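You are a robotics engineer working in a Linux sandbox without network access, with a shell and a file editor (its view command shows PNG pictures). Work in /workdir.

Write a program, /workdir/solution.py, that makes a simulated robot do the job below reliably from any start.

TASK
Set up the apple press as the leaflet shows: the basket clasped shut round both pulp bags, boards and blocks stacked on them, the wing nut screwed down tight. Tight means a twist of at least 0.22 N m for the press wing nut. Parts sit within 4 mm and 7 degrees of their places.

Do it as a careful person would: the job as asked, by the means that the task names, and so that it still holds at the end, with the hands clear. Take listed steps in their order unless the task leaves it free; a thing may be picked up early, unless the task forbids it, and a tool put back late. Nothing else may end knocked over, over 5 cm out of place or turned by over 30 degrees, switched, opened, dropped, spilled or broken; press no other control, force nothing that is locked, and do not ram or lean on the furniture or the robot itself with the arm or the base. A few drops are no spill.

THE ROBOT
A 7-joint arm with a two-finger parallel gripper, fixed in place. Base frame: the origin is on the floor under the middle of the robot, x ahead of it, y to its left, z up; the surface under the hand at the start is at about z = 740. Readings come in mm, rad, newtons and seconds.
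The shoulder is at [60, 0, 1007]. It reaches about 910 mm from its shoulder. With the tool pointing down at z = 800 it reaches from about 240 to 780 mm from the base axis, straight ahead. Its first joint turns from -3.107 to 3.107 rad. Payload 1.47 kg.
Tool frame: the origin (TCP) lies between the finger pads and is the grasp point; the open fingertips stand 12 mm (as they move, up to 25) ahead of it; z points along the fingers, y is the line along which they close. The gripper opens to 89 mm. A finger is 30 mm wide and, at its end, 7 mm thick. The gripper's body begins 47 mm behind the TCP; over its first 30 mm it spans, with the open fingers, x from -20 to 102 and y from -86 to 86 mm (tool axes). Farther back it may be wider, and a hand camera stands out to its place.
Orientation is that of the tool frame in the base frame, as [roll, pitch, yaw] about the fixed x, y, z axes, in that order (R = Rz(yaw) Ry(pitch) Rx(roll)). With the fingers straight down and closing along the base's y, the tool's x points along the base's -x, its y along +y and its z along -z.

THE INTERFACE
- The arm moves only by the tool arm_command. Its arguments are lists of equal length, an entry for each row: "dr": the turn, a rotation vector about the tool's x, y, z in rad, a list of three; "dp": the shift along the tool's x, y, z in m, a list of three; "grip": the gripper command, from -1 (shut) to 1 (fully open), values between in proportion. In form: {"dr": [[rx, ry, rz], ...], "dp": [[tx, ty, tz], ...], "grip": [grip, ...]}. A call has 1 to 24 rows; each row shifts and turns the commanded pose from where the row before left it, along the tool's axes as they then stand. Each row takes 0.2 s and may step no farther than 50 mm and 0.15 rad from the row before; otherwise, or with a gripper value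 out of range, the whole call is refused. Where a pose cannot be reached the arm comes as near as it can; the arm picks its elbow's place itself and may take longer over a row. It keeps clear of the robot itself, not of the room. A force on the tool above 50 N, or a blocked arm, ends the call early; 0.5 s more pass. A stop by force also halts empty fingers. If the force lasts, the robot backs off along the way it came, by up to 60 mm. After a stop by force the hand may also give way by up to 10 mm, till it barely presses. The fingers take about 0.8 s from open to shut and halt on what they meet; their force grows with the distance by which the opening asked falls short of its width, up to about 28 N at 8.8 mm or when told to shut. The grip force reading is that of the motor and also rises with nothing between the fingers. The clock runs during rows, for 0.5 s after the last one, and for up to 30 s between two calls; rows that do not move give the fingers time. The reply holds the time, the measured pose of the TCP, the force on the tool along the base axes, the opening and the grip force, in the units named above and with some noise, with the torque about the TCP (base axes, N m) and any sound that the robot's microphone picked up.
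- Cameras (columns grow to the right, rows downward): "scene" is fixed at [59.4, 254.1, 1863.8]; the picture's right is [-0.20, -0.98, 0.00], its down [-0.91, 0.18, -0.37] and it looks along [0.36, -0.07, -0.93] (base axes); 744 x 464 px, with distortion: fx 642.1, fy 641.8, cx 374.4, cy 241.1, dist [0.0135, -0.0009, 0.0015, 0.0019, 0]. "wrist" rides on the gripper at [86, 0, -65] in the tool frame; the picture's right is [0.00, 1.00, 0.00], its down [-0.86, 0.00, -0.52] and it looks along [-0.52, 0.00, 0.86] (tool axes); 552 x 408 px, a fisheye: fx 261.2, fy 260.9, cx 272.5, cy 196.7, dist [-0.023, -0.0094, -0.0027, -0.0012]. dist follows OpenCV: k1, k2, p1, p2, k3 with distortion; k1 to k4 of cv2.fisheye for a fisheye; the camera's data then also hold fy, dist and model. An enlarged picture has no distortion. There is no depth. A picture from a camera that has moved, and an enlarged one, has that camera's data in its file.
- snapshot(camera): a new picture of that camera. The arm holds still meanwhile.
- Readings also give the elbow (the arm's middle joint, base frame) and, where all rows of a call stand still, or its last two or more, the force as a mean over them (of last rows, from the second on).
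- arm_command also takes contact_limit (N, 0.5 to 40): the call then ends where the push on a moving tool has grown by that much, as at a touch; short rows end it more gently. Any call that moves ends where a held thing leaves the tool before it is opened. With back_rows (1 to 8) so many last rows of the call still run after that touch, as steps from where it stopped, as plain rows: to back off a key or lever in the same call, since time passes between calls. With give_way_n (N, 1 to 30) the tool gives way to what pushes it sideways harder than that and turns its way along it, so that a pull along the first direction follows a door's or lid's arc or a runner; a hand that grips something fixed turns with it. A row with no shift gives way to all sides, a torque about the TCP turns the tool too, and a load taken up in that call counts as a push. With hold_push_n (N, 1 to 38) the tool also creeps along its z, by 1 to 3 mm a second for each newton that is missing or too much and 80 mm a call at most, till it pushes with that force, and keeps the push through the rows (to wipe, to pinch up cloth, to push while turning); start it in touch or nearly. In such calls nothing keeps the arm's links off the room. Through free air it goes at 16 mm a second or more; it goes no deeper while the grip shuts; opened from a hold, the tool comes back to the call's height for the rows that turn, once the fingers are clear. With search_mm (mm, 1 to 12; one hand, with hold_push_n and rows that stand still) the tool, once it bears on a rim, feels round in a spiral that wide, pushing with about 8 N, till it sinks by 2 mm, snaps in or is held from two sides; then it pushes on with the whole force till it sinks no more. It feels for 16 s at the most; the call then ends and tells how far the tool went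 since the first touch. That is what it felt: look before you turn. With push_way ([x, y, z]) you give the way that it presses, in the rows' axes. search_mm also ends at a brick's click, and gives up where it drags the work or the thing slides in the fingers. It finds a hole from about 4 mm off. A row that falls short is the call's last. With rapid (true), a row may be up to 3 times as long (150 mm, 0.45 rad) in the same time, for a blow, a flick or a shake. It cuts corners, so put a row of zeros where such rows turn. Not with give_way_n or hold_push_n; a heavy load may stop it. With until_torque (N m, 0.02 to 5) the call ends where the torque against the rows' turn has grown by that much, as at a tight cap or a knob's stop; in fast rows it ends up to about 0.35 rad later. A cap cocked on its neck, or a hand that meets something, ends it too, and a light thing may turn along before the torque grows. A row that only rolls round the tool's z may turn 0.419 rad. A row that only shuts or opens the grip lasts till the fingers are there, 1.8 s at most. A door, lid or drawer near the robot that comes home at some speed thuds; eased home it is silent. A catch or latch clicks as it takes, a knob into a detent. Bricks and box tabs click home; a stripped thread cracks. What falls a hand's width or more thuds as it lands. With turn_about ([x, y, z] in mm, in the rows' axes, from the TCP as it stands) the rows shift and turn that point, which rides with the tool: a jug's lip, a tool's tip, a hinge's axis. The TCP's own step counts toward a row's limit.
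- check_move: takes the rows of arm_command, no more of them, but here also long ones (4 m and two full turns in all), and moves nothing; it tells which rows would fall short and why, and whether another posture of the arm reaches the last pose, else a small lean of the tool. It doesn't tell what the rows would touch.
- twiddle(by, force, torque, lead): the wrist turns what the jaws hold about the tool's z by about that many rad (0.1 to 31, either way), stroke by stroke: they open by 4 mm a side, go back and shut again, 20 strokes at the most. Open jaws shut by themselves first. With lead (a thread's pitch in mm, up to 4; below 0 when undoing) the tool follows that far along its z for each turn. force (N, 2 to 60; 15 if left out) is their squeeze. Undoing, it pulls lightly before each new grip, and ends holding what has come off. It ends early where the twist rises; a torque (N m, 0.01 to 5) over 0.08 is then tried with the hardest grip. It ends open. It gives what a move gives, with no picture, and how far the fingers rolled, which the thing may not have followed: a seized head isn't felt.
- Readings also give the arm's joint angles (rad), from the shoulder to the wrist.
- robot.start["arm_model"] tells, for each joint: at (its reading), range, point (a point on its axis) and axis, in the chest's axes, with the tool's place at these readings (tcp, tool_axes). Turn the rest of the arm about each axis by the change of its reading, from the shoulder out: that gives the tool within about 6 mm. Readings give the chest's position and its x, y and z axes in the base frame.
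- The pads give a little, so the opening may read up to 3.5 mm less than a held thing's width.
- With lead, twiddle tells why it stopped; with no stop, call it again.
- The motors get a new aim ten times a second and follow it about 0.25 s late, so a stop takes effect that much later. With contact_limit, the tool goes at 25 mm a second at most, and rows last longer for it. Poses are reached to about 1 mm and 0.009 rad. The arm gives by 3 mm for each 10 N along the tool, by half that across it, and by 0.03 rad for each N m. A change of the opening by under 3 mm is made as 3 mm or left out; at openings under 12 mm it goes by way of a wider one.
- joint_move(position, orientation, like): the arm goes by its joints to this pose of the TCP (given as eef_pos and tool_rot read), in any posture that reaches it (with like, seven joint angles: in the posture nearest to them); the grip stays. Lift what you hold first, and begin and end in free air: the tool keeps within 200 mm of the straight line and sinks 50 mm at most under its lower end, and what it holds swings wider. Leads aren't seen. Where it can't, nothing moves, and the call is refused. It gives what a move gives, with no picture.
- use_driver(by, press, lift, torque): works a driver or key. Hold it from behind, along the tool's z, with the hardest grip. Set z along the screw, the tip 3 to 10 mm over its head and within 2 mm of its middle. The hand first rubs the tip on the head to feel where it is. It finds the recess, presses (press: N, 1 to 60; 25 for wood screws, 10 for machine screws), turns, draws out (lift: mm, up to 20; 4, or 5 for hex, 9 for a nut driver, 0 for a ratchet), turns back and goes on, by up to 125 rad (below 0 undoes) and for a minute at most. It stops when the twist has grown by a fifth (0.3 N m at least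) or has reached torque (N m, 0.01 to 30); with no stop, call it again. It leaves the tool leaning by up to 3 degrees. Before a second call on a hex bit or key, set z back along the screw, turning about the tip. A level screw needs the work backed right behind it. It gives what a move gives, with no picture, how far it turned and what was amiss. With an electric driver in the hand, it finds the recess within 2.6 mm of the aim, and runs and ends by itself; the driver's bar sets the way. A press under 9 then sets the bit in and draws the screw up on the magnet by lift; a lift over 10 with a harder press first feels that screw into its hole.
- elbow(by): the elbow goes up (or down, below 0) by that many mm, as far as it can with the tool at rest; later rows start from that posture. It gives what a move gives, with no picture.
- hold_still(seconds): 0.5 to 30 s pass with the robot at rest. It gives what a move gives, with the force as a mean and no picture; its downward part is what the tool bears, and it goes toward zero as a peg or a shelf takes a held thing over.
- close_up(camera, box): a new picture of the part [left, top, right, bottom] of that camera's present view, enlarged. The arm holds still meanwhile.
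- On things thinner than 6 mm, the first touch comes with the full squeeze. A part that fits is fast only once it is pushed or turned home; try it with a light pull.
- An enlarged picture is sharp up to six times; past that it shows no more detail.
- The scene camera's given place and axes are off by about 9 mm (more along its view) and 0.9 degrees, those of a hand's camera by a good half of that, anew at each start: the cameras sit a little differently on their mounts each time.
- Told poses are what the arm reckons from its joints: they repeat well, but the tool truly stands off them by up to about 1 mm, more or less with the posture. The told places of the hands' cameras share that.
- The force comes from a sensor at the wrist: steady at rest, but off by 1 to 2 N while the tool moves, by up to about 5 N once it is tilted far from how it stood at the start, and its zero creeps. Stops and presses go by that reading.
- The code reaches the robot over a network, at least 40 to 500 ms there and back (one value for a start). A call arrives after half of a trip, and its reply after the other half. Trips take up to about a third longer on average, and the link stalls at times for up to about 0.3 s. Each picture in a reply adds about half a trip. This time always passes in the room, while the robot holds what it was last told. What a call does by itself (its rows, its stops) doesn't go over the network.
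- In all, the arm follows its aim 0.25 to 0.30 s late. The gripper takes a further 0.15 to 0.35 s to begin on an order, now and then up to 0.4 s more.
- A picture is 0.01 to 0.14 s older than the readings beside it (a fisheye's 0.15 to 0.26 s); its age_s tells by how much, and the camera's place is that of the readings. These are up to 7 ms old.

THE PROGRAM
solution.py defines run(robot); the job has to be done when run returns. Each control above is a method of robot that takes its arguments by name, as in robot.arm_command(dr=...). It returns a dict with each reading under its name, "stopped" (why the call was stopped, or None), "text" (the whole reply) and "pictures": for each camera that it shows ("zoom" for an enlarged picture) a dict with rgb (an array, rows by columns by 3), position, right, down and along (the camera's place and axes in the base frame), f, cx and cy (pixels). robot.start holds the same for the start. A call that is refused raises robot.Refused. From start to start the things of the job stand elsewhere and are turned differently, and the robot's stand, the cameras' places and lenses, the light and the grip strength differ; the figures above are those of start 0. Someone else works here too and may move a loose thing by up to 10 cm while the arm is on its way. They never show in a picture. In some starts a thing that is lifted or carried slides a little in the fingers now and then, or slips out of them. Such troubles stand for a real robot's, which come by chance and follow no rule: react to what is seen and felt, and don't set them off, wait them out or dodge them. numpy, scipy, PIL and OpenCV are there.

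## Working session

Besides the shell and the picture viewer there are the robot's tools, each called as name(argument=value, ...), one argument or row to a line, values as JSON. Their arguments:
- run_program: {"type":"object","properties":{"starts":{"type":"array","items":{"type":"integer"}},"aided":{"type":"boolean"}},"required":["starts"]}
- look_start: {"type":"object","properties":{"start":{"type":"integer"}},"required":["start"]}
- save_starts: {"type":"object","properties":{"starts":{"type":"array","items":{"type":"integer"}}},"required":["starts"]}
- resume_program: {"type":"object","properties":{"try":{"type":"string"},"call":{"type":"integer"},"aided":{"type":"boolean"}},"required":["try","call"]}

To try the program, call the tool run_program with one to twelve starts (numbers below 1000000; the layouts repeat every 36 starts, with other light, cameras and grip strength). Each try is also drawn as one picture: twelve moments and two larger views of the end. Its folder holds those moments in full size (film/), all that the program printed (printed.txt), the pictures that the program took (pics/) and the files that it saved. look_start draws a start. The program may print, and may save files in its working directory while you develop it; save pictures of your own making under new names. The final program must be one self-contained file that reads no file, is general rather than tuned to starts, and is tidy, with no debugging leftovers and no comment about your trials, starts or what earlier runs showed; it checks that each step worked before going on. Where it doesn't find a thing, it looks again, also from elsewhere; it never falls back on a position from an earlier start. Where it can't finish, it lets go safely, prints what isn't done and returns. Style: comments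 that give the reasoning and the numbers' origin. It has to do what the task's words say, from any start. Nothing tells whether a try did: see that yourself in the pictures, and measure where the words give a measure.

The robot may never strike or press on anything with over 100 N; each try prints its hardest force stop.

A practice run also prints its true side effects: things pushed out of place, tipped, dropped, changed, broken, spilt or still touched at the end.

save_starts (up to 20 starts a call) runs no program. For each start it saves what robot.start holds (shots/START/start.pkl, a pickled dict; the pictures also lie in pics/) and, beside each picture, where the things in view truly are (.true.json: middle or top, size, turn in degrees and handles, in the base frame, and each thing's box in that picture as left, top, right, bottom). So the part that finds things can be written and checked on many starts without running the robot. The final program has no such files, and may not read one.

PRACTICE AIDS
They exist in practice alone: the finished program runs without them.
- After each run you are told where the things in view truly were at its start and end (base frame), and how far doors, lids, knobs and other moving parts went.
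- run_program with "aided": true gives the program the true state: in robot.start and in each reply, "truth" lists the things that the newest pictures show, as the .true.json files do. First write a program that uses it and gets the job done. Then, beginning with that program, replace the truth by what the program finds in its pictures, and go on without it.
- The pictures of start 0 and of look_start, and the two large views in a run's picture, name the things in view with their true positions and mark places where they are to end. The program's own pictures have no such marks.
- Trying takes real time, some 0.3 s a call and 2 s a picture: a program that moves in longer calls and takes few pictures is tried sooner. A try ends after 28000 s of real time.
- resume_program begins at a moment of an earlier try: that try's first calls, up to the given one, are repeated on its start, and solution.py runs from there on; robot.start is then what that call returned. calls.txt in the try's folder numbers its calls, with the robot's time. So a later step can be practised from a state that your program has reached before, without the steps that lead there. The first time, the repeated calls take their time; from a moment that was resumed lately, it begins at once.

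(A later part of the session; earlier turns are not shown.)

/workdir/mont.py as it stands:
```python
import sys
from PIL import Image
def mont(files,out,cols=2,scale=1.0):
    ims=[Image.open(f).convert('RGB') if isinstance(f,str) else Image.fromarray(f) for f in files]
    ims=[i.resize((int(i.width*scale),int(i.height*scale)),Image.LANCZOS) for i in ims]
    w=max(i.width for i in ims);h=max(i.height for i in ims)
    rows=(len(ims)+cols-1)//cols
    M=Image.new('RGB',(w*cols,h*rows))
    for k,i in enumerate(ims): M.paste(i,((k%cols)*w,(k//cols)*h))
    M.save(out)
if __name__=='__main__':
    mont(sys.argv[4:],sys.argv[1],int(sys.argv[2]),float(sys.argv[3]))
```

```bash
cd /workdir; python3 - <<'EOF'
import pickle,json,numpy as np
from mont import mont
S=[pickle.load(open(f'shots/{i}/start.pkl','rb')) for i in range(20)]
mont([s['pictures']['scene']['rgb'] for s in S[1:7]],'tmp/a.png',2)
mont([s['pictures']['scene']['rgb'] for s in S[7:13]],'tmp/b.png',2)
mont([s['pictures']['scene']['rgb'] for s in S[13:19]],'tmp/c.png',2)
for i,s in enumerate(S):
    T={}
    for c in('scene','wrist'):
        for t in json.load(open(f'shots/{i}/pics/000_{c}.true.json'))['things']:
            T[(t['name'],tuple(t['centre']))]=t
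    print(i,s['eef_pos'],s['tool_rot'],s['chest position'],s['joint angles'],s['pictures']['scene']['position'],s['pictures']['scene']['rgb'].shape,s['pictures']['wrist']['rgb'].shape,len(T))
    for k in sorted(T): 
        t=T[k]; print('    ',t['name'],t['centre'],t['size'],t['yaw'],t['tilt'], end=';')
    print()
EOF
```

```text
0 [396.8, 103.3, 1094.3] [-3.14, 0.0, 3.14] [-0.1, -0.0, 1007.1] [1.468, -0.709, -0.785, 2.054, -0.48, 1.628, -2.349] [  59.4  254.1 1863.8] (464, 744, 3) (408, 552, 3) 15
     apple pulp bag [367.0, 399.0, 784.0] [100.0, 44.0, 88.0] -90.0 0;     apple pulp bag [574.0, 514.0, 784.0] [100.0, 44.0, 88.0] -21.0 0;     basket half [454.0, 396.0, 787.0] [157.0, 62.0, 94.0] -87.0 0;     basket half [588.0, 367.0, 787.0] [157.0, 62.0, 94.0] -86.0 0;     half-moon board [298.0, 348.0, 747.0] [105.0, 46.0, 14.0] -82.0 0;     half-moon board [415.0, 565.0, 747.0] [105.0, 46.0, 14.0] 166.0 0;     press block [385.0, -251.0, 750.0] [84.0, 24.0, 20.0] -30.0 0;     press block [409.0, -142.0, 750.0] [84.0, 24.0, 20.0] 133.0 0;     press block [442.0, -348.0, 750.0] [84.0, 24.0, 20.0] -171.0 0;     press block [455.0, 10.0, 750.0] [84.0, 24.0, 20.0] 4.0 0;     press pan [499.0, 162.0, 847.0] [182.0, 212.0, 215.0] -90.0 0;     press wing nut [334.0, -12.0, 752.0] [112.0, 30.0, 24.0] 63.0 0;     steel clasp [507.0, -284.0, 769.0] [5.0, 20.0, 50.0] -106.0 3;     steel clasp [521.0, -236.0, 769.0] [5.0, 20.0, 50.0] -106.0 3;     thrust plate [552.0, -118.0, 748.0] [74.0, 74.0, 16.0] 98.0 0;
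1 [172.9, 446.3, 1112.7] [3.142, -0.002, -3.141] [0.1, -0.1, 1006.9] [1.309, -0.049, 0.014, 1.679, 0.002, 1.511, -1.82] [ 286.3   15.8 1885.3] (464, 744, 3) (408, 552, 3) 15
     apple pulp bag [31.0, 661.0, 784.0] [100.0, 44.0, 88.0] 58.0 0;     apple pulp bag [173.0, 824.0, 784.0] [100.0, 44.0, 88.0] 51.0 0;     basket half [189.0, 625.0, 787.0] [157.0, 62.0, 94.0] -29.0 0;     basket half [248.0, 716.0, 787.0] [157.0, 62.0, 94.0] -40.0 0;     half-moon board [85.0, 540.0, 747.0] [105.0, 46.0, 14.0] 154.0 0;     half-moon board [257.0, 368.0, 747.0] [105.0, 46.0, 14.0] -38.0 0;     press block [339.0, 391.0, 750.0] [84.0, 24.0, 20.0] -45.0 0;     press block [546.0, 327.0, 750.0] [84.0, 24.0, 20.0] -117.0 0;     press block [591.0, 168.0, 750.0] [84.0, 24.0, 20.0] -126.0 0;     press block [731.0, 154.0, 750.0] [84.0, 24.0, 20.0] 122.0 0;     press pan [389.0, 531.0, 847.0] [182.0, 212.0, 215.0] -45.0 0;     press wing nut [412.0, 245.0, 752.0] [112.0, 30.0, 24.0] 99.0 0;     steel clasp [615.0, 281.0, 769.0] [5.0, 20.0, 50.0] -27.0 3;     steel clasp [660.0, 258.0, 769.0] [5.0, 20.0, 50.0] -27.0 3;     thrust plate [538.0, 441.0, 748.0] [74.0, 74.0, 16.0] 121.0 0;
2 [469.4, 237.8, 1076.2] [3.141, 0.002, 3.14] [-0.0, 0.1, 1007.0] [0.527, -0.021, 0.0, 1.751, 0.0, 1.41, -2.615] [ 239.8  115.6 1872.1] (464, 744, 3) (408, 552, 3) 16
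     apple pulp bag [497.0, 415.0, 784.0] [100.0, 44.0, 88.0] 79.0 0;     apple pulp bag [600.0, 387.0, 784.0] [100.0, 44.0, 88.0] -112.0 0;     basket half [485.0, 190.0, 787.0] [157.0, 62.0, 94.0] -89.0 0;     basket half [606.0, 198.0, 787.0] [157.0, 62.0, 94.0] -57.0 0;     half-moon board [366.0, 316.0, 747.0] [105.0, 46.0, 14.0] -140.0 0;     half-moon board [384.0, 167.0, 747.0] [105.0, 46.0, 14.0] 45.0 0;     leaflet [801.0, 267.0, 873.0] [420.0, 193.0, 265.0] -89.0 0;     press block [364.0, -85.0, 750.0] [84.0, 24.0, 20.0] 98.0 0;     press block [387.0, 45.0, 750.0] [84.0, 24.0, 20.0] 0.0 0;     press block [459.0, -344.0, 750.0] [84.0, 24.0, 20.0] -69.0 0;     press block [575.0, -147.0, 750.0] [84.0, 24.0, 20.0] -171.0 0;     press pan [551.0, 0.0, 847.0] [182.0, 212.0, 215.0] -90.0 0;     press wing nut [389.0, -393.0, 752.0] [112.0, 30.0, 24.0] -98.0 0;     steel clasp [567.0, -419.0, 769.0] [5.0, 20.0, 50.0] -111.0 3;     steel clasp [585.0, -373.0, 769.0] [5.0, 20.0, 50.0] -111.0 3;     thrust plate [459.0, -227.0, 748.0] [74.0, 74.0, 16.0] -131.0 0;
3 [405.6, 87.7, 1069.3] [-3.138, -0.002, 3.14] [-0.1, -0.0, 1007.0] [1.494, -0.768, -0.846, 2.112, -0.55, 1.599, -2.344] [ 176.6  -80.5 1870.5] (464, 744, 3) (408, 552, 3) 15
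     apple pulp bag [489.0, 476.0, 784.0] [100.0, 44.0, 88.0] -96.0 0;     apple pulp bag [604.0, 464.0, 784.0] [100.0, 44.0, 88.0] -132.0 0;     basket half [371.0, 253.0, 787.0] [157.0, 62.0, 94.0] -95.0 0;     basket half [514.0, 284.0, 787.0] [157.0, 62.0, 94.0] -70.0 0;     half-moon board [324.0, 40.0, 747.0] [105.0, 46.0, 14.0] -78.0 0;     half-moon board [348.0, 460.0, 747.0] [105.0, 46.0, 14.0] 54.0 0;     press block [335.0, -140.0, 750.0] [84.0, 24.0, 20.0] -67.0 0;     press block [377.0, -426.0, 750.0] [84.0, 24.0, 20.0] 68.0 0;     press block [399.0, -35.0, 750.0] [84.0, 24.0, 20.0] -85.0 0;     press block [591.0, -165.0, 750.0] [84.0, 24.0, 20.0] -67.0 0;     press pan [542.0, 55.0, 847.0] [182.0, 212.0, 215.0] -91.0 0;     press wing nut [365.0, -277.0, 752.0] [112.0, 30.0, 24.0] -13.0 0;     steel clasp [526.0, -417.0, 769.0] [5.0, 20.0, 50.0] -95.0 3;     steel clasp [531.0, -367.0, 769.0] [5.0, 20.0, 50.0] -95.0 3;     thrust plate [484.0, -158.0, 748.0] [74.0, 74.0, 16.0] 161.0 0;
4 [441.1, 139.8, 1017.3] [3.141, 0.0, 3.141] [0.1, 0.1, 1007.1] [1.536, -0.499, -0.988, 2.128, -0.424, 1.328, -2.423] [ 207.6   67.4 1850.4] (464, 744, 3) (408, 552, 3) 16
     apple pulp bag [396.0, 439.0, 784.0] [100.0, 44.0, 88.0] -123.0 0;     apple pulp bag [507.0, 426.0, 784.0] [100.0, 44.0, 88.0] 81.0 0;     basket half [448.0, 201.0, 787.0] [157.0, 62.0, 94.0] -85.0 0;     basket half [555.0, 258.0, 787.0] [157.0, 62.0, 94.0] -73.0 0;     half-moon board [287.0, 148.0, 747.0] [105.0, 46.0, 14.0] 91.0 0;     half-moon board [367.0, 300.0, 747.0] [105.0, 46.0, 14.0] -85.0 0;     leaflet [778.0, 318.0, 873.0] [420.0, 193.0, 265.0] -89.0 0;     press block [351.0, -104.0, 750.0] [84.0, 24.0, 20.0] -9.0 0;     press block [401.0, -199.0, 750.0] [84.0, 24.0, 20.0] 23.0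 0;     press block [508.0, -184.0, 750.0] [84.0, 24.0, 20.0] 132.0 0;     press block [619.0, -161.0, 750.0] [84.0, 24.0, 20.0] -82.0 0;     press pan [537.0, 7.0, 847.0] [182.0, 212.0, 215.0] -94.0 0;     press wing nut [443.0, -390.0, 752.0] [112.0, 30.0, 24.0] 128.0 0;     steel clasp [538.0, -308.0, 769.0] [5.0, 20.0, 50.0] -85.0 3;     steel clasp [543.0, -358.0, 769.0] [5.0, 20.0, 50.0] -85.0 3;     thrust plate [337.0, -3.0, 748.0] [74.0, 74.0, 16.0] 84.0 0;
5 [391.6, 11.2, 1104.4] [3.138, 0.001, 3.14] [-0.2, 0.1, 1007.0] [1.473, -0.974, -0.791, 2.046, -0.653, 1.831, -2.381] [ 569.8 -699.6 1830.8] (464, 744, 3) (408, 552, 3) 13
     basket half [180.0, 512.0, 787.0] [157.0, 62.0, 94.0] -39.0 0;     basket half [271.0, 652.0, 787.0] [157.0, 62.0, 94.0] 117.0 0;     half-moon board [-18.0, 581.0, 747.0] [105.0, 46.0, 14.0] 75.0 0;     half-moon board [161.0, 399.0, 747.0] [105.0, 46.0, 14.0] -29.0 0;     press block [413.0, 237.0, 750.0] [84.0, 24.0, 20.0] -136.0 0;     press block [498.0, 158.0, 750.0] [84.0, 24.0, 20.0] -22.0 0;     press block [622.0, 106.0, 750.0] [84.0, 24.0, 20.0] 124.0 0;     press block [836.0, 125.0, 750.0] [84.0, 24.0, 20.0] -179.0 0;     press pan [410.0, 428.0, 847.0] [182.0, 212.0, 215.0] -135.0 0;     press wing nut [273.0, 264.0, 752.0] [112.0, 30.0, 24.0] 156.0 0;     steel clasp [682.0, 255.0, 769.0] [5.0, 20.0, 50.0] -62.0 3;     steel clasp [706.0, 211.0, 769.0] [5.0, 20.0, 50.0] -62.0 3;     thrust plate [530.0, 294.0, 748.0] [74.0, 74.0, 16.0] -102.0 0;
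6 [267.9, 370.4, 1046.8] [3.14, 0.002, -3.141] [-0.1, 0.1, 1007.2] [1.066, -0.187, -0.007, 2.011, -0.002, 1.316, -2.082] [ 716.1 -315.2 1481.8] (464, 744, 3) (408, 552, 3) 15
     apple pulp bag [141.0, 648.0, 784.0] [100.0, 44.0, 88.0] -54.0 0;     apple pulp bag [251.0, 708.0, 784.0] [100.0, 44.0, 88.0] 57.0 0;     basket half [281.0, 516.0, 787.0] [157.0, 62.0, 94.0] -54.0 0;     basket half [385.0, 622.0, 787.0] [157.0, 62.0, 94.0] -23.0 0;     half-moon board [20.0, 674.0, 747.0] [105.0, 46.0, 14.0] 59.0 0;     half-moon board [171.0, 471.0, 747.0] [105.0, 46.0, 14.0] -66.0 0;     press block [520.0, 230.0, 750.0] [84.0, 24.0, 20.0] 98.0 0;     press block [570.0, 311.0, 750.0] [84.0, 24.0, 20.0] -64.0 0;     press block [652.0, 228.0, 750.0] [84.0, 24.0, 20.0] 175.0 0;     press block [788.0, 183.0, 750.0] [84.0, 24.0, 20.0] -29.0 0;     press pan [477.0, 438.0, 847.0] [182.0, 212.0, 215.0] -47.0 0;     press wing nut [597.0, 55.0, 752.0] [112.0, 30.0, 24.0] 127.0 0;     steel clasp [686.0, 125.0, 769.0] [5.0, 20.0, 50.0] -12.0 3;     steel clasp [735.0, 115.0, 769.0] [5.0, 20.0, 50.0] -12.0 3;     thrust plate [354.0, 302.0, 748.0] [74.0, 74.0, 16.0] 35.0 0;
7 [356.9, 52.8, 1101.0] [3.141, 0.0, 3.14] [0.1, 0.1, 1007.1] [1.332, -0.885, -0.667, 2.147, -0.508, 1.738, -2.361] [  68.   146.6 2221.9] (464, 744, 3) (408, 552, 3) 15
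     apple pulp bag [509.0, 350.0, 784.0] [100.0, 44.0, 88.0] -98.0 0;     apple pulp bag [619.0, 352.0, 784.0] [100.0, 44.0, 88.0] -135.0 0;     basket half [407.0, 104.0, 787.0] [157.0, 62.0, 94.0] 7.0 0;     basket half [605.0, 192.0, 787.0] [157.0, 62.0, 94.0] 84.0 0;     half-moon board [334.0, 394.0, 747.0] [105.0, 46.0, 14.0] -113.0 0;     half-moon board [375.0, 250.0, 747.0] [105.0, 46.0, 14.0] -69.0 0;     press block [302.0, -1.0, 750.0] [84.0, 24.0, 20.0] 51.0 0;     press block [374.0, -57.0, 750.0] [84.0, 24.0, 20.0] -91.0 0;     press block [542.0, -247.0, 750.0] [84.0, 24.0, 20.0] 77.0 0;     press block [591.0, -357.0, 750.0] [84.0, 24.0, 20.0] 55.0 0;     press pan [551.0, -50.0, 847.0] [182.0, 212.0, 215.0] -90.0 0;     press wing nut [368.0, -387.0, 752.0] [112.0, 30.0, 24.0] 35.0 0;     steel clasp [545.0, -467.0, 769.0] [5.0, 20.0, 50.0] -56.0 3;     steel clasp [573.0, -508.0, 769.0] [5.0, 20.0, 50.0] -56.0 3;     thrust plate [364.0, -212.0, 748.0] [74.0, 74.0, 16.0] 37.0 0;
8 [378.5, 100.7, 1113.3] [3.14, 0.002, 3.141] [-0.0, 0.1, 1007.1] [1.183, -0.62, -0.593, 2.056, -0.33, 1.616, -2.477] [-275.4 -808.9 1629.2] (464, 744, 3) (408, 552, 3) 15
     apple pulp bag [425.0, 658.0, 784.0] [100.0, 44.0, 88.0] 10.0 0;     apple pulp bag [562.0, 589.0, 784.0] [100.0, 44.0, 88.0] -21.0 0;     basket half [318.0, 104.0, 787.0] [157.0, 62.0, 94.0] 160.0 0;     basket half [629.0, 345.0, 787.0] [157.0, 62.0, 94.0] -95.0 0;     half-moon board [402.0, 488.0, 747.0] [105.0, 46.0, 14.0] 166.0 0;     half-moon board [413.0, 256.0, 747.0] [105.0, 46.0, 14.0] -155.0 0;     press block [470.0, -138.0, 750.0] [84.0, 24.0, 20.0] 68.0 0;     press block [495.0, -285.0, 750.0] [84.0, 24.0, 20.0] 58.0 0;     press block [508.0, -43.0, 750.0] [84.0, 24.0, 20.0] -26.0 0;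     press block [609.0, -108.0, 750.0] [84.0, 24.0, 20.0] -32.0 0;     press pan [551.0, 100.0, 847.0] [182.0, 212.0, 215.0] -90.0 0;     press wing nut [416.0, -359.0, 752.0] [112.0, 30.0, 24.0] 92.0 0;     steel clasp [570.0, -312.0, 769.0] [5.0, 20.0, 50.0] -83.0 3;     steel clasp [576.0, -361.0, 769.0] [5.0, 20.0, 50.0] -83.0 3;     thrust plate [381.0, -74.0, 748.0] [74.0, 74.0, 16.0] -69.0 0;
9 [376.8, -107.3, 1066.6] [-3.142, 0.002, -3.14] [0.1, -0.1, 1007.0] [-1.442, -0.778, 0.752, 2.185, 0.503, 1.58, 2.292] [ 217.3  317.7 1880.6] (464, 744, 3) (408, 552, 3) 16
     apple pulp bag [461.0, 473.0, 784.0] [100.0, 44.0, 88.0] 82.0 0;     apple pulp bag [601.0, 475.0, 784.0] [100.0, 44.0, 88.0] -131.0 0;     basket half [465.0, 321.0, 787.0] [157.0, 62.0, 94.0] -88.0 0;     basket half [591.0, 326.0, 787.0] [157.0, 62.0, 94.0] -86.0 0;     clasp holder [482.0, -284.0, 752.0] [100.0, 44.0, 24.0] -111.0 0;     half-moon board [301.0, 271.0, 747.0] [105.0, 46.0, 14.0] 50.0 0;     half-moon board [358.0, 436.0, 747.0] [105.0, 46.0, 14.0] 142.0 0;     press block [395.0, 237.0, 750.0] [84.0, 24.0, 20.0] -75.0 0;     press block [421.0, -190.0, 750.0] [84.0, 24.0, 20.0] -162.0 0;     press block [444.0, -61.0, 750.0] [84.0, 24.0, 20.0] -96.0 0;     press block [569.0, -122.0, 750.0] [84.0, 24.0, 20.0] -38.0 0;     press pan [550.0, 127.0, 847.0] [182.0, 212.0, 215.0] 91.0 0;     press wing nut [336.0, 31.0, 752.0] [112.0, 30.0, 24.0] -126.0 0;     steel clasp [473.0, -309.0, 769.0] [5.0, 20.0, 50.0] -111.0 3;     steel clasp [491.0, -262.0, 769.0] [5.0, 20.0, 50.0] -111.0 3;     thrust plate [340.0, -282.0, 748.0] [74.0, 74.0, 16.0] 110.0 0;
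10 [429.2, -264.2, 1048.9] [-3.14, 0.0, -3.142] [-0.1, 0.1, 1006.9] [-0.663, -0.089, 0.042, 1.904, 0.003, 1.325, 2.517] [  -4.8 -640.6 1419.5] (464, 744, 3) (408, 552, 3) 16
     apple pulp bag [502.0, 521.0, 784.0] [100.0, 44.0, 88.0] -93.0 0;     apple pulp bag [605.0, 487.0, 784.0] [100.0, 44.0, 88.0] 20.0 0;     basket half [463.0, 348.0, 787.0] [157.0, 62.0, 94.0] -98.0 0;     basket half [593.0, 321.0, 787.0] [157.0, 62.0, 94.0] -104.0 0;     clasp holder [553.0, -316.0, 752.0] [100.0, 44.0, 24.0] -128.0 0;     half-moon board [335.0, 367.0, 747.0] [105.0, 46.0, 14.0] -9.0 0;     half-moon board [344.0, 486.0, 747.0] [105.0, 46.0, 14.0] -47.0 0;     press block [329.0, -198.0, 750.0] [84.0, 24.0, 20.0] -77.0 0;     press block [518.0, -125.0, 750.0] [84.0, 24.0, 20.0] -178.0 0;     press block [576.0, -192.0, 750.0] [84.0, 24.0, 20.0] 40.0 0;     press block [576.0, -68.0, 750.0] [84.0, 24.0, 20.0] -3.0 0;     press pan [541.0, 76.0, 847.0] [182.0, 212.0, 215.0] -90.0 0;     press wing nut [335.0, -355.0, 752.0] [112.0, 30.0, 24.0] -114.0 0;     steel clasp [537.0, -337.0, 769.0] [5.0, 20.0, 50.0] -128.0 3;     steel clasp [568.0, -297.0, 769.0] [5.0, 20.0, 50.0] -128.0 3;     thrust plate [359.0, 65.0, 748.0] [74.0, 74.0, 16.0] -138.0 0;
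11 [392.3, 244.9, 1083.5] [-3.141, 0.0, -3.141] [0.0, -0.0, 1007.2] [0.763, -0.223, -0.112, 1.941, -0.026, 1.422, -2.484] [ 244.    73.7 1901.2] (464, 744, 3) (408, 552, 3) 16
     apple pulp bag [10.0, 792.0, 784.0] [100.0, 44.0, 88.0] -34.0 0;     apple pulp bag [182.0, 574.0, 784.0] [100.0, 44.0, 88.0] -54.0 0;     basket half [215.0, 712.0, 787.0] [157.0, 62.0, 94.0] -54.0 0;     basket half [231.0, 351.0, 787.0] [157.0, 62.0, 94.0] -64.0 0;     clasp holder [621.0, 250.0, 752.0] [100.0, 44.0, 24.0] -32.0 0;     half-moon board [-37.0, 664.0, 747.0] [105.0, 46.0, 14.0] 1.0 0;     half-moon board [97.0, 512.0, 747.0] [105.0, 46.0, 14.0] -44.0 0;     press block [377.0, 184.0, 750.0] [84.0, 24.0, 20.0] 164.0 0;     press block [475.0, 74.0, 750.0] [84.0, 24.0, 20.0] -40.0 0;     press block [544.0, 179.0, 750.0] [84.0, 24.0, 20.0] -98.0 0;     press block [715.0, 251.0, 750.0] [84.0, 24.0, 20.0] -56.0 0;     press pan [374.0, 469.0, 847.0] [182.0, 212.0, 215.0] -46.0 0;     press wing nut [702.0, 58.0, 752.0] [112.0, 30.0, 24.0] -162.0 0;     steel clasp [601.0, 263.0, 769.0] [5.0, 20.0, 50.0] -32.0 3;     steel clasp [643.0, 236.0, 769.0] [5.0, 20.0, 50.0] -32.0 3;     thrust plate [419.0, 289.0, 748.0] [74.0, 74.0, 16.0] -15.0 0;
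12 [472.5, 249.0, 1017.5] [3.142, 0.0, 3.142] [0.0, -0.1, 1006.9] [0.489, 0.012, 0.054, 1.88, 0.0, 1.248, -2.599] [ 235.1  404.2 1802.2] (464, 744, 3) (408, 552, 3) 16
     apple pulp bag [439.0, 537.0, 784.0] [100.0, 44.0, 88.0] 173.0 0;     apple pulp bag [532.0, 425.0, 784.0] [100.0, 44.0, 88.0] 30.0 0;     basket half [459.0, 268.0, 787.0] [157.0, 62.0, 94.0] -92.0 0;     basket half [582.0, 272.0, 787.0] [157.0, 62.0, 94.0] -127.0 0;     half-moon board [314.0, 388.0, 747.0] [105.0, 46.0, 14.0] 76.0 0;     half-moon board [354.0, 248.0, 747.0] [105.0, 46.0, 14.0] 72.0 0;     leaflet [795.0, 249.0, 873.0] [420.0, 193.0, 265.0] -88.0 0;     press block [366.0, -2.0, 750.0] [84.0, 24.0, 20.0] -102.0 0;     press block [414.0, -274.0, 750.0] [84.0, 24.0, 20.0] -87.0 0;     press block [458.0, -145.0, 750.0] [84.0, 24.0, 20.0] -8.0 0;     press block [507.0, -233.0, 750.0] [84.0, 24.0, 20.0] 162.0 0;     press pan [551.0, 50.0, 847.0] [182.0, 212.0, 215.0] -90.0 0;     press wing nut [350.0, -273.0, 752.0] [112.0, 30.0, 24.0] 91.0 0;     steel clasp [612.0, -266.0, 769.0] [5.0, 20.0, 50.0] -87.0 3;     steel clasp [614.0, -316.0, 769.0] [5.0, 20.0, 50.0] -87.0 3;     thrust plate [381.0, 126.0, 748.0] [74.0, 74.0, 16.0] 76.0 0;
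13 [464.1, -135.6, 1101.3] [-3.141, -0.002, 3.14] [-0.0, -0.1, 1007.0] [-0.918, -0.201, 0.525, 1.84, 0.099, 1.478, 2.733] [ -54.8   26.8 2169. ] (464, 744, 3) (408, 552, 3) 16
     apple pulp bag [413.0, 526.0, 784.0] [100.0, 44.0, 88.0] 178.0 0;     apple pulp bag [586.0, 505.0, 784.0] [100.0, 44.0, 88.0] 92.0 0;     basket half [391.0, 306.0, 787.0] [157.0, 62.0, 94.0] 15.0 0;     basket half [601.0, 283.0, 787.0] [157.0, 62.0, 94.0] -83.0 0;     half-moon board [320.0, 125.0, 747.0] [105.0, 46.0, 14.0] -107.0 0;     half-moon board [339.0, 440.0, 747.0] [105.0, 46.0, 14.0] 165.0 0;     leaflet [771.0, -210.0, 873.0] [420.0, 193.0, 265.0] 90.0 0;     press block [348.0, -218.0, 750.0] [84.0, 24.0, 20.0] -22.0 0;     press block [388.0, 113.0, 750.0] [84.0, 24.0, 20.0] 95.0 0;     press block [451.0, -315.0, 750.0] [84.0, 24.0, 20.0] -165.0 0;     press block [569.0, -137.0, 750.0] [84.0, 24.0, 20.0] -100.0 0;     press pan [534.0, 51.0, 847.0] [182.0, 212.0, 215.0] -87.0 0;     press wing nut [376.0, -124.0, 752.0] [112.0, 30.0, 24.0] 175.0 0;     steel clasp [609.0, -391.0, 769.0] [5.0, 20.0, 50.0] -99.0 3;     steel clasp [616.0, -342.0, 769.0] [5.0, 20.0, 50.0] -99.0 3;     thrust plate [485.0, -218.0, 748.0] [74.0, 74.0, 16.0] -14.0 0;
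14 [258.3, -286.4, 1108.0] [3.14, -0.002, -3.14] [0.2, -0.1, 1006.9] [-0.958, -0.426, -0.005, 2.049, -0.002, 1.522, 2.176] [-229.2 -620.5 1908.4] (464, 744, 3) (408, 552, 3) 15
     apple pulp bag [405.0, 290.0, 784.0] [100.0, 44.0, 88.0] -177.0 0;     apple pulp bag [548.0, 471.0, 784.0] [100.0, 44.0, 88.0] -68.0 0;     basket half [323.0, 426.0, 787.0] [157.0, 62.0, 94.0] 91.0 0;     basket half [535.0, 211.0, 787.0] [157.0, 62.0, 94.0] -94.0 0;     half-moon board [367.0, 20.0, 747.0] [105.0, 46.0, 14.0] 174.0 0;     half-moon board [405.0, 174.0, 747.0] [105.0, 46.0, 14.0] 171.0 0;     press block [367.0, -75.0, 750.0] [84.0, 24.0, 20.0] -67.0 0;     press block [427.0, -172.0, 750.0] [84.0, 24.0, 20.0] 162.0 0;     press block [478.0, -434.0, 750.0] [84.0, 24.0, 20.0] 88.0 0;     press block [634.0, -411.0, 750.0] [84.0, 24.0, 20.0] -99.0 0;     press pan [545.0, 3.0, 847.0] [182.0, 212.0, 215.0] -89.0 0;     press wing nut [534.0, -212.0, 752.0] [112.0, 30.0, 24.0] 74.0 0;     steel clasp [549.0, -315.0, 769.0] [5.0, 20.0, 50.0] -86.0 3;     steel clasp [553.0, -365.0, 769.0] [5.0, 20.0, 50.0] -86.0 3;     thrust plate [381.0, -357.0, 748.0] [74.0, 74.0, 16.0] -171.0 0;
15 [380.6, 149.0, 1075.3] [-3.142, 0.0, -3.141] [0.1, 0.0, 1006.9] [1.29, -0.562, -0.635, 2.128, -0.323, 1.487, -2.384] [-387.   306.  1676.9] (464, 744, 3) (408, 552, 3) 16
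     apple pulp bag [78.0, 452.0, 784.0] [100.0, 44.0, 88.0] -178.0 0;     apple pulp bag [147.0, 765.0, 784.0] [100.0, 44.0, 88.0] 86.0 0;     basket half [-3.0, 640.0, 787.0] [157.0, 62.0, 94.0] 153.0 0;     basket half [259.0, 654.0, 787.0] [157.0, 62.0, 94.0] -34.0 0;     clasp holder [654.0, 261.0, 752.0] [100.0, 44.0, 24.0] -56.0 0;     half-moon board [156.0, 558.0, 747.0] [105.0, 46.0, 14.0] 113.0 0;     half-moon board [191.0, 363.0, 747.0] [105.0, 46.0, 14.0] -152.0 0;     press block [334.0, 224.0, 750.0] [84.0, 24.0, 20.0] 34.0 0;     press block [534.0, 357.0, 750.0] [84.0, 24.0, 20.0] -146.0 0;     press block [537.0, 238.0, 750.0] [84.0, 24.0, 20.0] -4.0 0;     press block [783.0, 87.0, 750.0] [84.0, 24.0, 20.0] 94.0 0;     press pan [382.0, 452.0, 847.0] [182.0, 212.0, 215.0] -48.0 0;     press wing nut [401.0, 122.0, 752.0] [112.0, 30.0, 24.0] 113.0 0;     steel clasp [641.0, 280.0, 769.0] [5.0, 20.0, 50.0] -56.0 3;     steel clasp [669.0, 239.0, 769.0] [5.0, 20.0, 50.0] -56.0 3;     thrust plate [640.0, 77.0, 748.0] [74.0, 74.0, 16.0] -179.0 0;
16 [369.2, 130.4, 1065.3] [-3.14, 0.0, 3.14] [0.0, 0.1, 1007.0] [1.166, -0.607, -0.564, 2.206, -0.312, 1.471, -2.421] [  56.6  -69.3 2227.1] (464, 744, 3) (408, 552, 3) 15
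     apple pulp bag [356.0, 314.0, 784.0] [100.0, 44.0, 88.0] 47.0 0;     apple pulp bag [465.0, 448.0, 784.0] [100.0, 44.0, 88.0] 110.0 0;     basket half [480.0, 263.0, 787.0] [157.0, 62.0, 94.0] -80.0 0;     basket half [642.0, 266.0, 787.0] [157.0, 62.0, 94.0] -91.0 0;     half-moon board [321.0, 444.0, 747.0] [105.0, 46.0, 14.0] -106.0 0;     half-moon board [331.0, 78.0, 747.0] [105.0, 46.0, 14.0] 109.0 0;     press block [329.0, -89.0, 750.0] [84.0, 24.0, 20.0] 175.0 0;     press block [469.0, -362.0, 750.0] [84.0, 24.0, 20.0] 68.0 0;     press block [516.0, -178.0, 750.0] [84.0, 24.0, 20.0] 47.0 0;     press block [556.0, -433.0, 750.0] [84.0, 24.0, 20.0] -77.0 0;     press pan [549.0, 38.0, 847.0] [182.0, 212.0, 215.0] -89.0 0;     press wing nut [373.0, -187.0, 752.0] [112.0, 30.0, 24.0] 31.0 0;     steel clasp [586.0, -290.0, 769.0] [5.0, 20.0, 50.0] -79.0 3;     steel clasp [596.0, -340.0, 769.0] [5.0, 20.0, 50.0] -79.0 3;     thrust plate [349.0, -360.0, 748.0] [74.0, 74.0, 16.0] -68.0 0;
17 [279.9, -307.2, 1044.5] [3.14, 0.0, -3.141] [0.0, 0.2, 1007.0] [-0.948, -0.342, -0.002, 2.162, 0.0, 1.323, 2.192] [-151.6 -523.  1425.9] (464, 744, 3) (408, 552, 3) 16
     apple pulp bag [460.0, 475.0, 784.0] [100.0, 44.0, 88.0] -129.0 0;     apple pulp bag [587.0, 475.0, 784.0] [100.0, 44.0, 88.0] 37.0 0;     basket half [480.0, 229.0, 787.0] [157.0, 62.0, 94.0] -100.0 0;     basket half [602.0, 231.0, 787.0] [157.0, 62.0, 94.0] 65.0 0;     clasp holder [560.0, -400.0, 752.0] [100.0, 44.0, 24.0] -90.0 0;     half-moon board [354.0, 175.0, 747.0] [105.0, 46.0, 14.0] 7.0 0;     half-moon board [365.0, 317.0, 747.0] [105.0, 46.0, 14.0] 104.0 0;     press block [388.0, 78.0, 750.0] [84.0, 24.0, 20.0] 113.0 0;     press block [490.0, -370.0, 750.0] [84.0, 24.0, 20.0] 65.0 0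;     press block [596.0, -181.0, 750.0] [84.0, 24.0, 20.0] -22.0 0;     press block [632.0, -382.0, 750.0] [84.0, 24.0, 20.0] 85.0 0;     press pan [545.0, -21.0, 847.0] [182.0, 212.0, 215.0] -92.0 0;     press wing nut [386.0, -330.0, 752.0] [112.0, 30.0, 24.0] 134.0 0;     steel clasp [560.0, -426.0, 769.0] [5.0, 20.0, 50.0] -90.0 3;     steel clasp [560.0, -376.0, 769.0] [5.0, 20.0, 50.0] -90.0 3;     thrust plate [427.0, -193.0, 748.0] [74.0, 74.0, 16.0] -59.0 0;
18 [476.3, -174.4, 1034.7] [3.141, 0.0, 3.14] [-0.1, 0.0, 1007.0] [-0.572, -0.094, 0.169, 1.95, 0.016, 1.285, 2.733] [ 188.4  438.9 1883.3] (464, 744, 3) (408, 552, 3) 16
     apple pulp bag [512.0, 568.0, 784.0] [100.0, 44.0, 88.0] -43.0 0;     apple pulp bag [613.0, 571.0, 784.0] [100.0, 44.0, 88.0] -85.0 0;     basket half [465.0, 414.0, 787.0] [157.0, 62.0, 94.0] -78.0 0;     basket half [595.0, 383.0, 787.0] [157.0, 62.0, 94.0] -84.0 0;     clasp holder [608.0, -186.0, 752.0] [100.0, 44.0, 24.0] -112.0 0;     half-moon board [331.0, 307.0, 747.0] [105.0, 46.0, 14.0] 61.0 0;     half-moon board [386.0, 587.0, 747.0] [105.0, 46.0, 14.0] -65.0 0;     press block [317.0, 26.0, 750.0] [84.0, 24.0, 20.0] 104.0 0;     press block [360.0, -91.0, 750.0] [84.0, 24.0, 20.0] -131.0 0;     press block [548.0, -348.0, 750.0] [84.0, 24.0, 20.0] 81.0 0;     press block [579.0, -60.0, 750.0] [84.0, 24.0, 20.0] -147.0 0;     press pan [533.0, 140.0, 847.0] [182.0, 212.0, 215.0] 167.0 0;     press wing nut [439.0, -184.0, 752.0] [112.0, 30.0, 24.0] -13.0 0;     steel clasp [598.0, -211.0, 769.0] [5.0, 20.0, 50.0] -112.0 3;     steel clasp [617.0, -164.0, 769.0] [5.0, 20.0, 50.0] -112.0 3;     thrust plate [472.0, -47.0, 748.0] [74.0, 74.0, 16.0] 20.0 0;
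19 [448.0, -290.9, 1039.3] [3.142, 0.002, 3.142] [0.1, 0.0, 1007.1] [-0.6, 0.017, -0.044, 1.813, 0.002, 1.309, 2.498] [  60.2  488.  2228.9] (464, 744, 3) (408, 552, 3) 16
     apple pulp bag [446.0, 600.0, 784.0] [100.0, 44.0, 88.0] 168.0 0;     apple pulp bag [599.0, 557.0, 784.0] [100.0, 44.0, 88.0] 180.0 0;     basket half [483.0, 314.0, 787.0] [157.0, 62.0, 94.0] -92.0 0;     basket half [586.0, 355.0, 787.0] [157.0, 62.0, 94.0] -79.0 0;     clasp holder [610.0, -267.0, 752.0] [100.0, 44.0, 24.0] -105.0 0;     half-moon board [370.0, 326.0, 747.0] [105.0, 46.0, 14.0] 127.0 0;     half-moon board [438.0, 479.0, 747.0] [105.0, 46.0, 14.0] 77.0 0;     press block [349.0, 100.0, 750.0] [84.0, 24.0, 20.0] -43.0 0;     press block [392.0, -352.0, 750.0] [84.0, 24.0, 20.0] 69.0 0;     press block [467.0, -210.0, 750.0] [84.0, 24.0, 20.0] -142.0 0;     press block [600.0, -129.0, 750.0] [84.0, 24.0, 20.0] 41.0 0;     press pan [535.0, 98.0, 847.0] [182.0, 212.0, 215.0] -95.0 0;     press wing nut [582.0, -430.0, 752.0] [112.0, 30.0, 24.0] 119.0 0;     steel clasp [603.0, -292.0, 769.0] [5.0, 20.0, 50.0] -105.0 3;     steel clasp [616.0, -244.0, 769.0] [5.0, 20.0, 50.0] -105.0 3;     thrust plate [490.0, -95.0, 748.0] [74.0, 74.0, 16.0] -62.0 0;
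```

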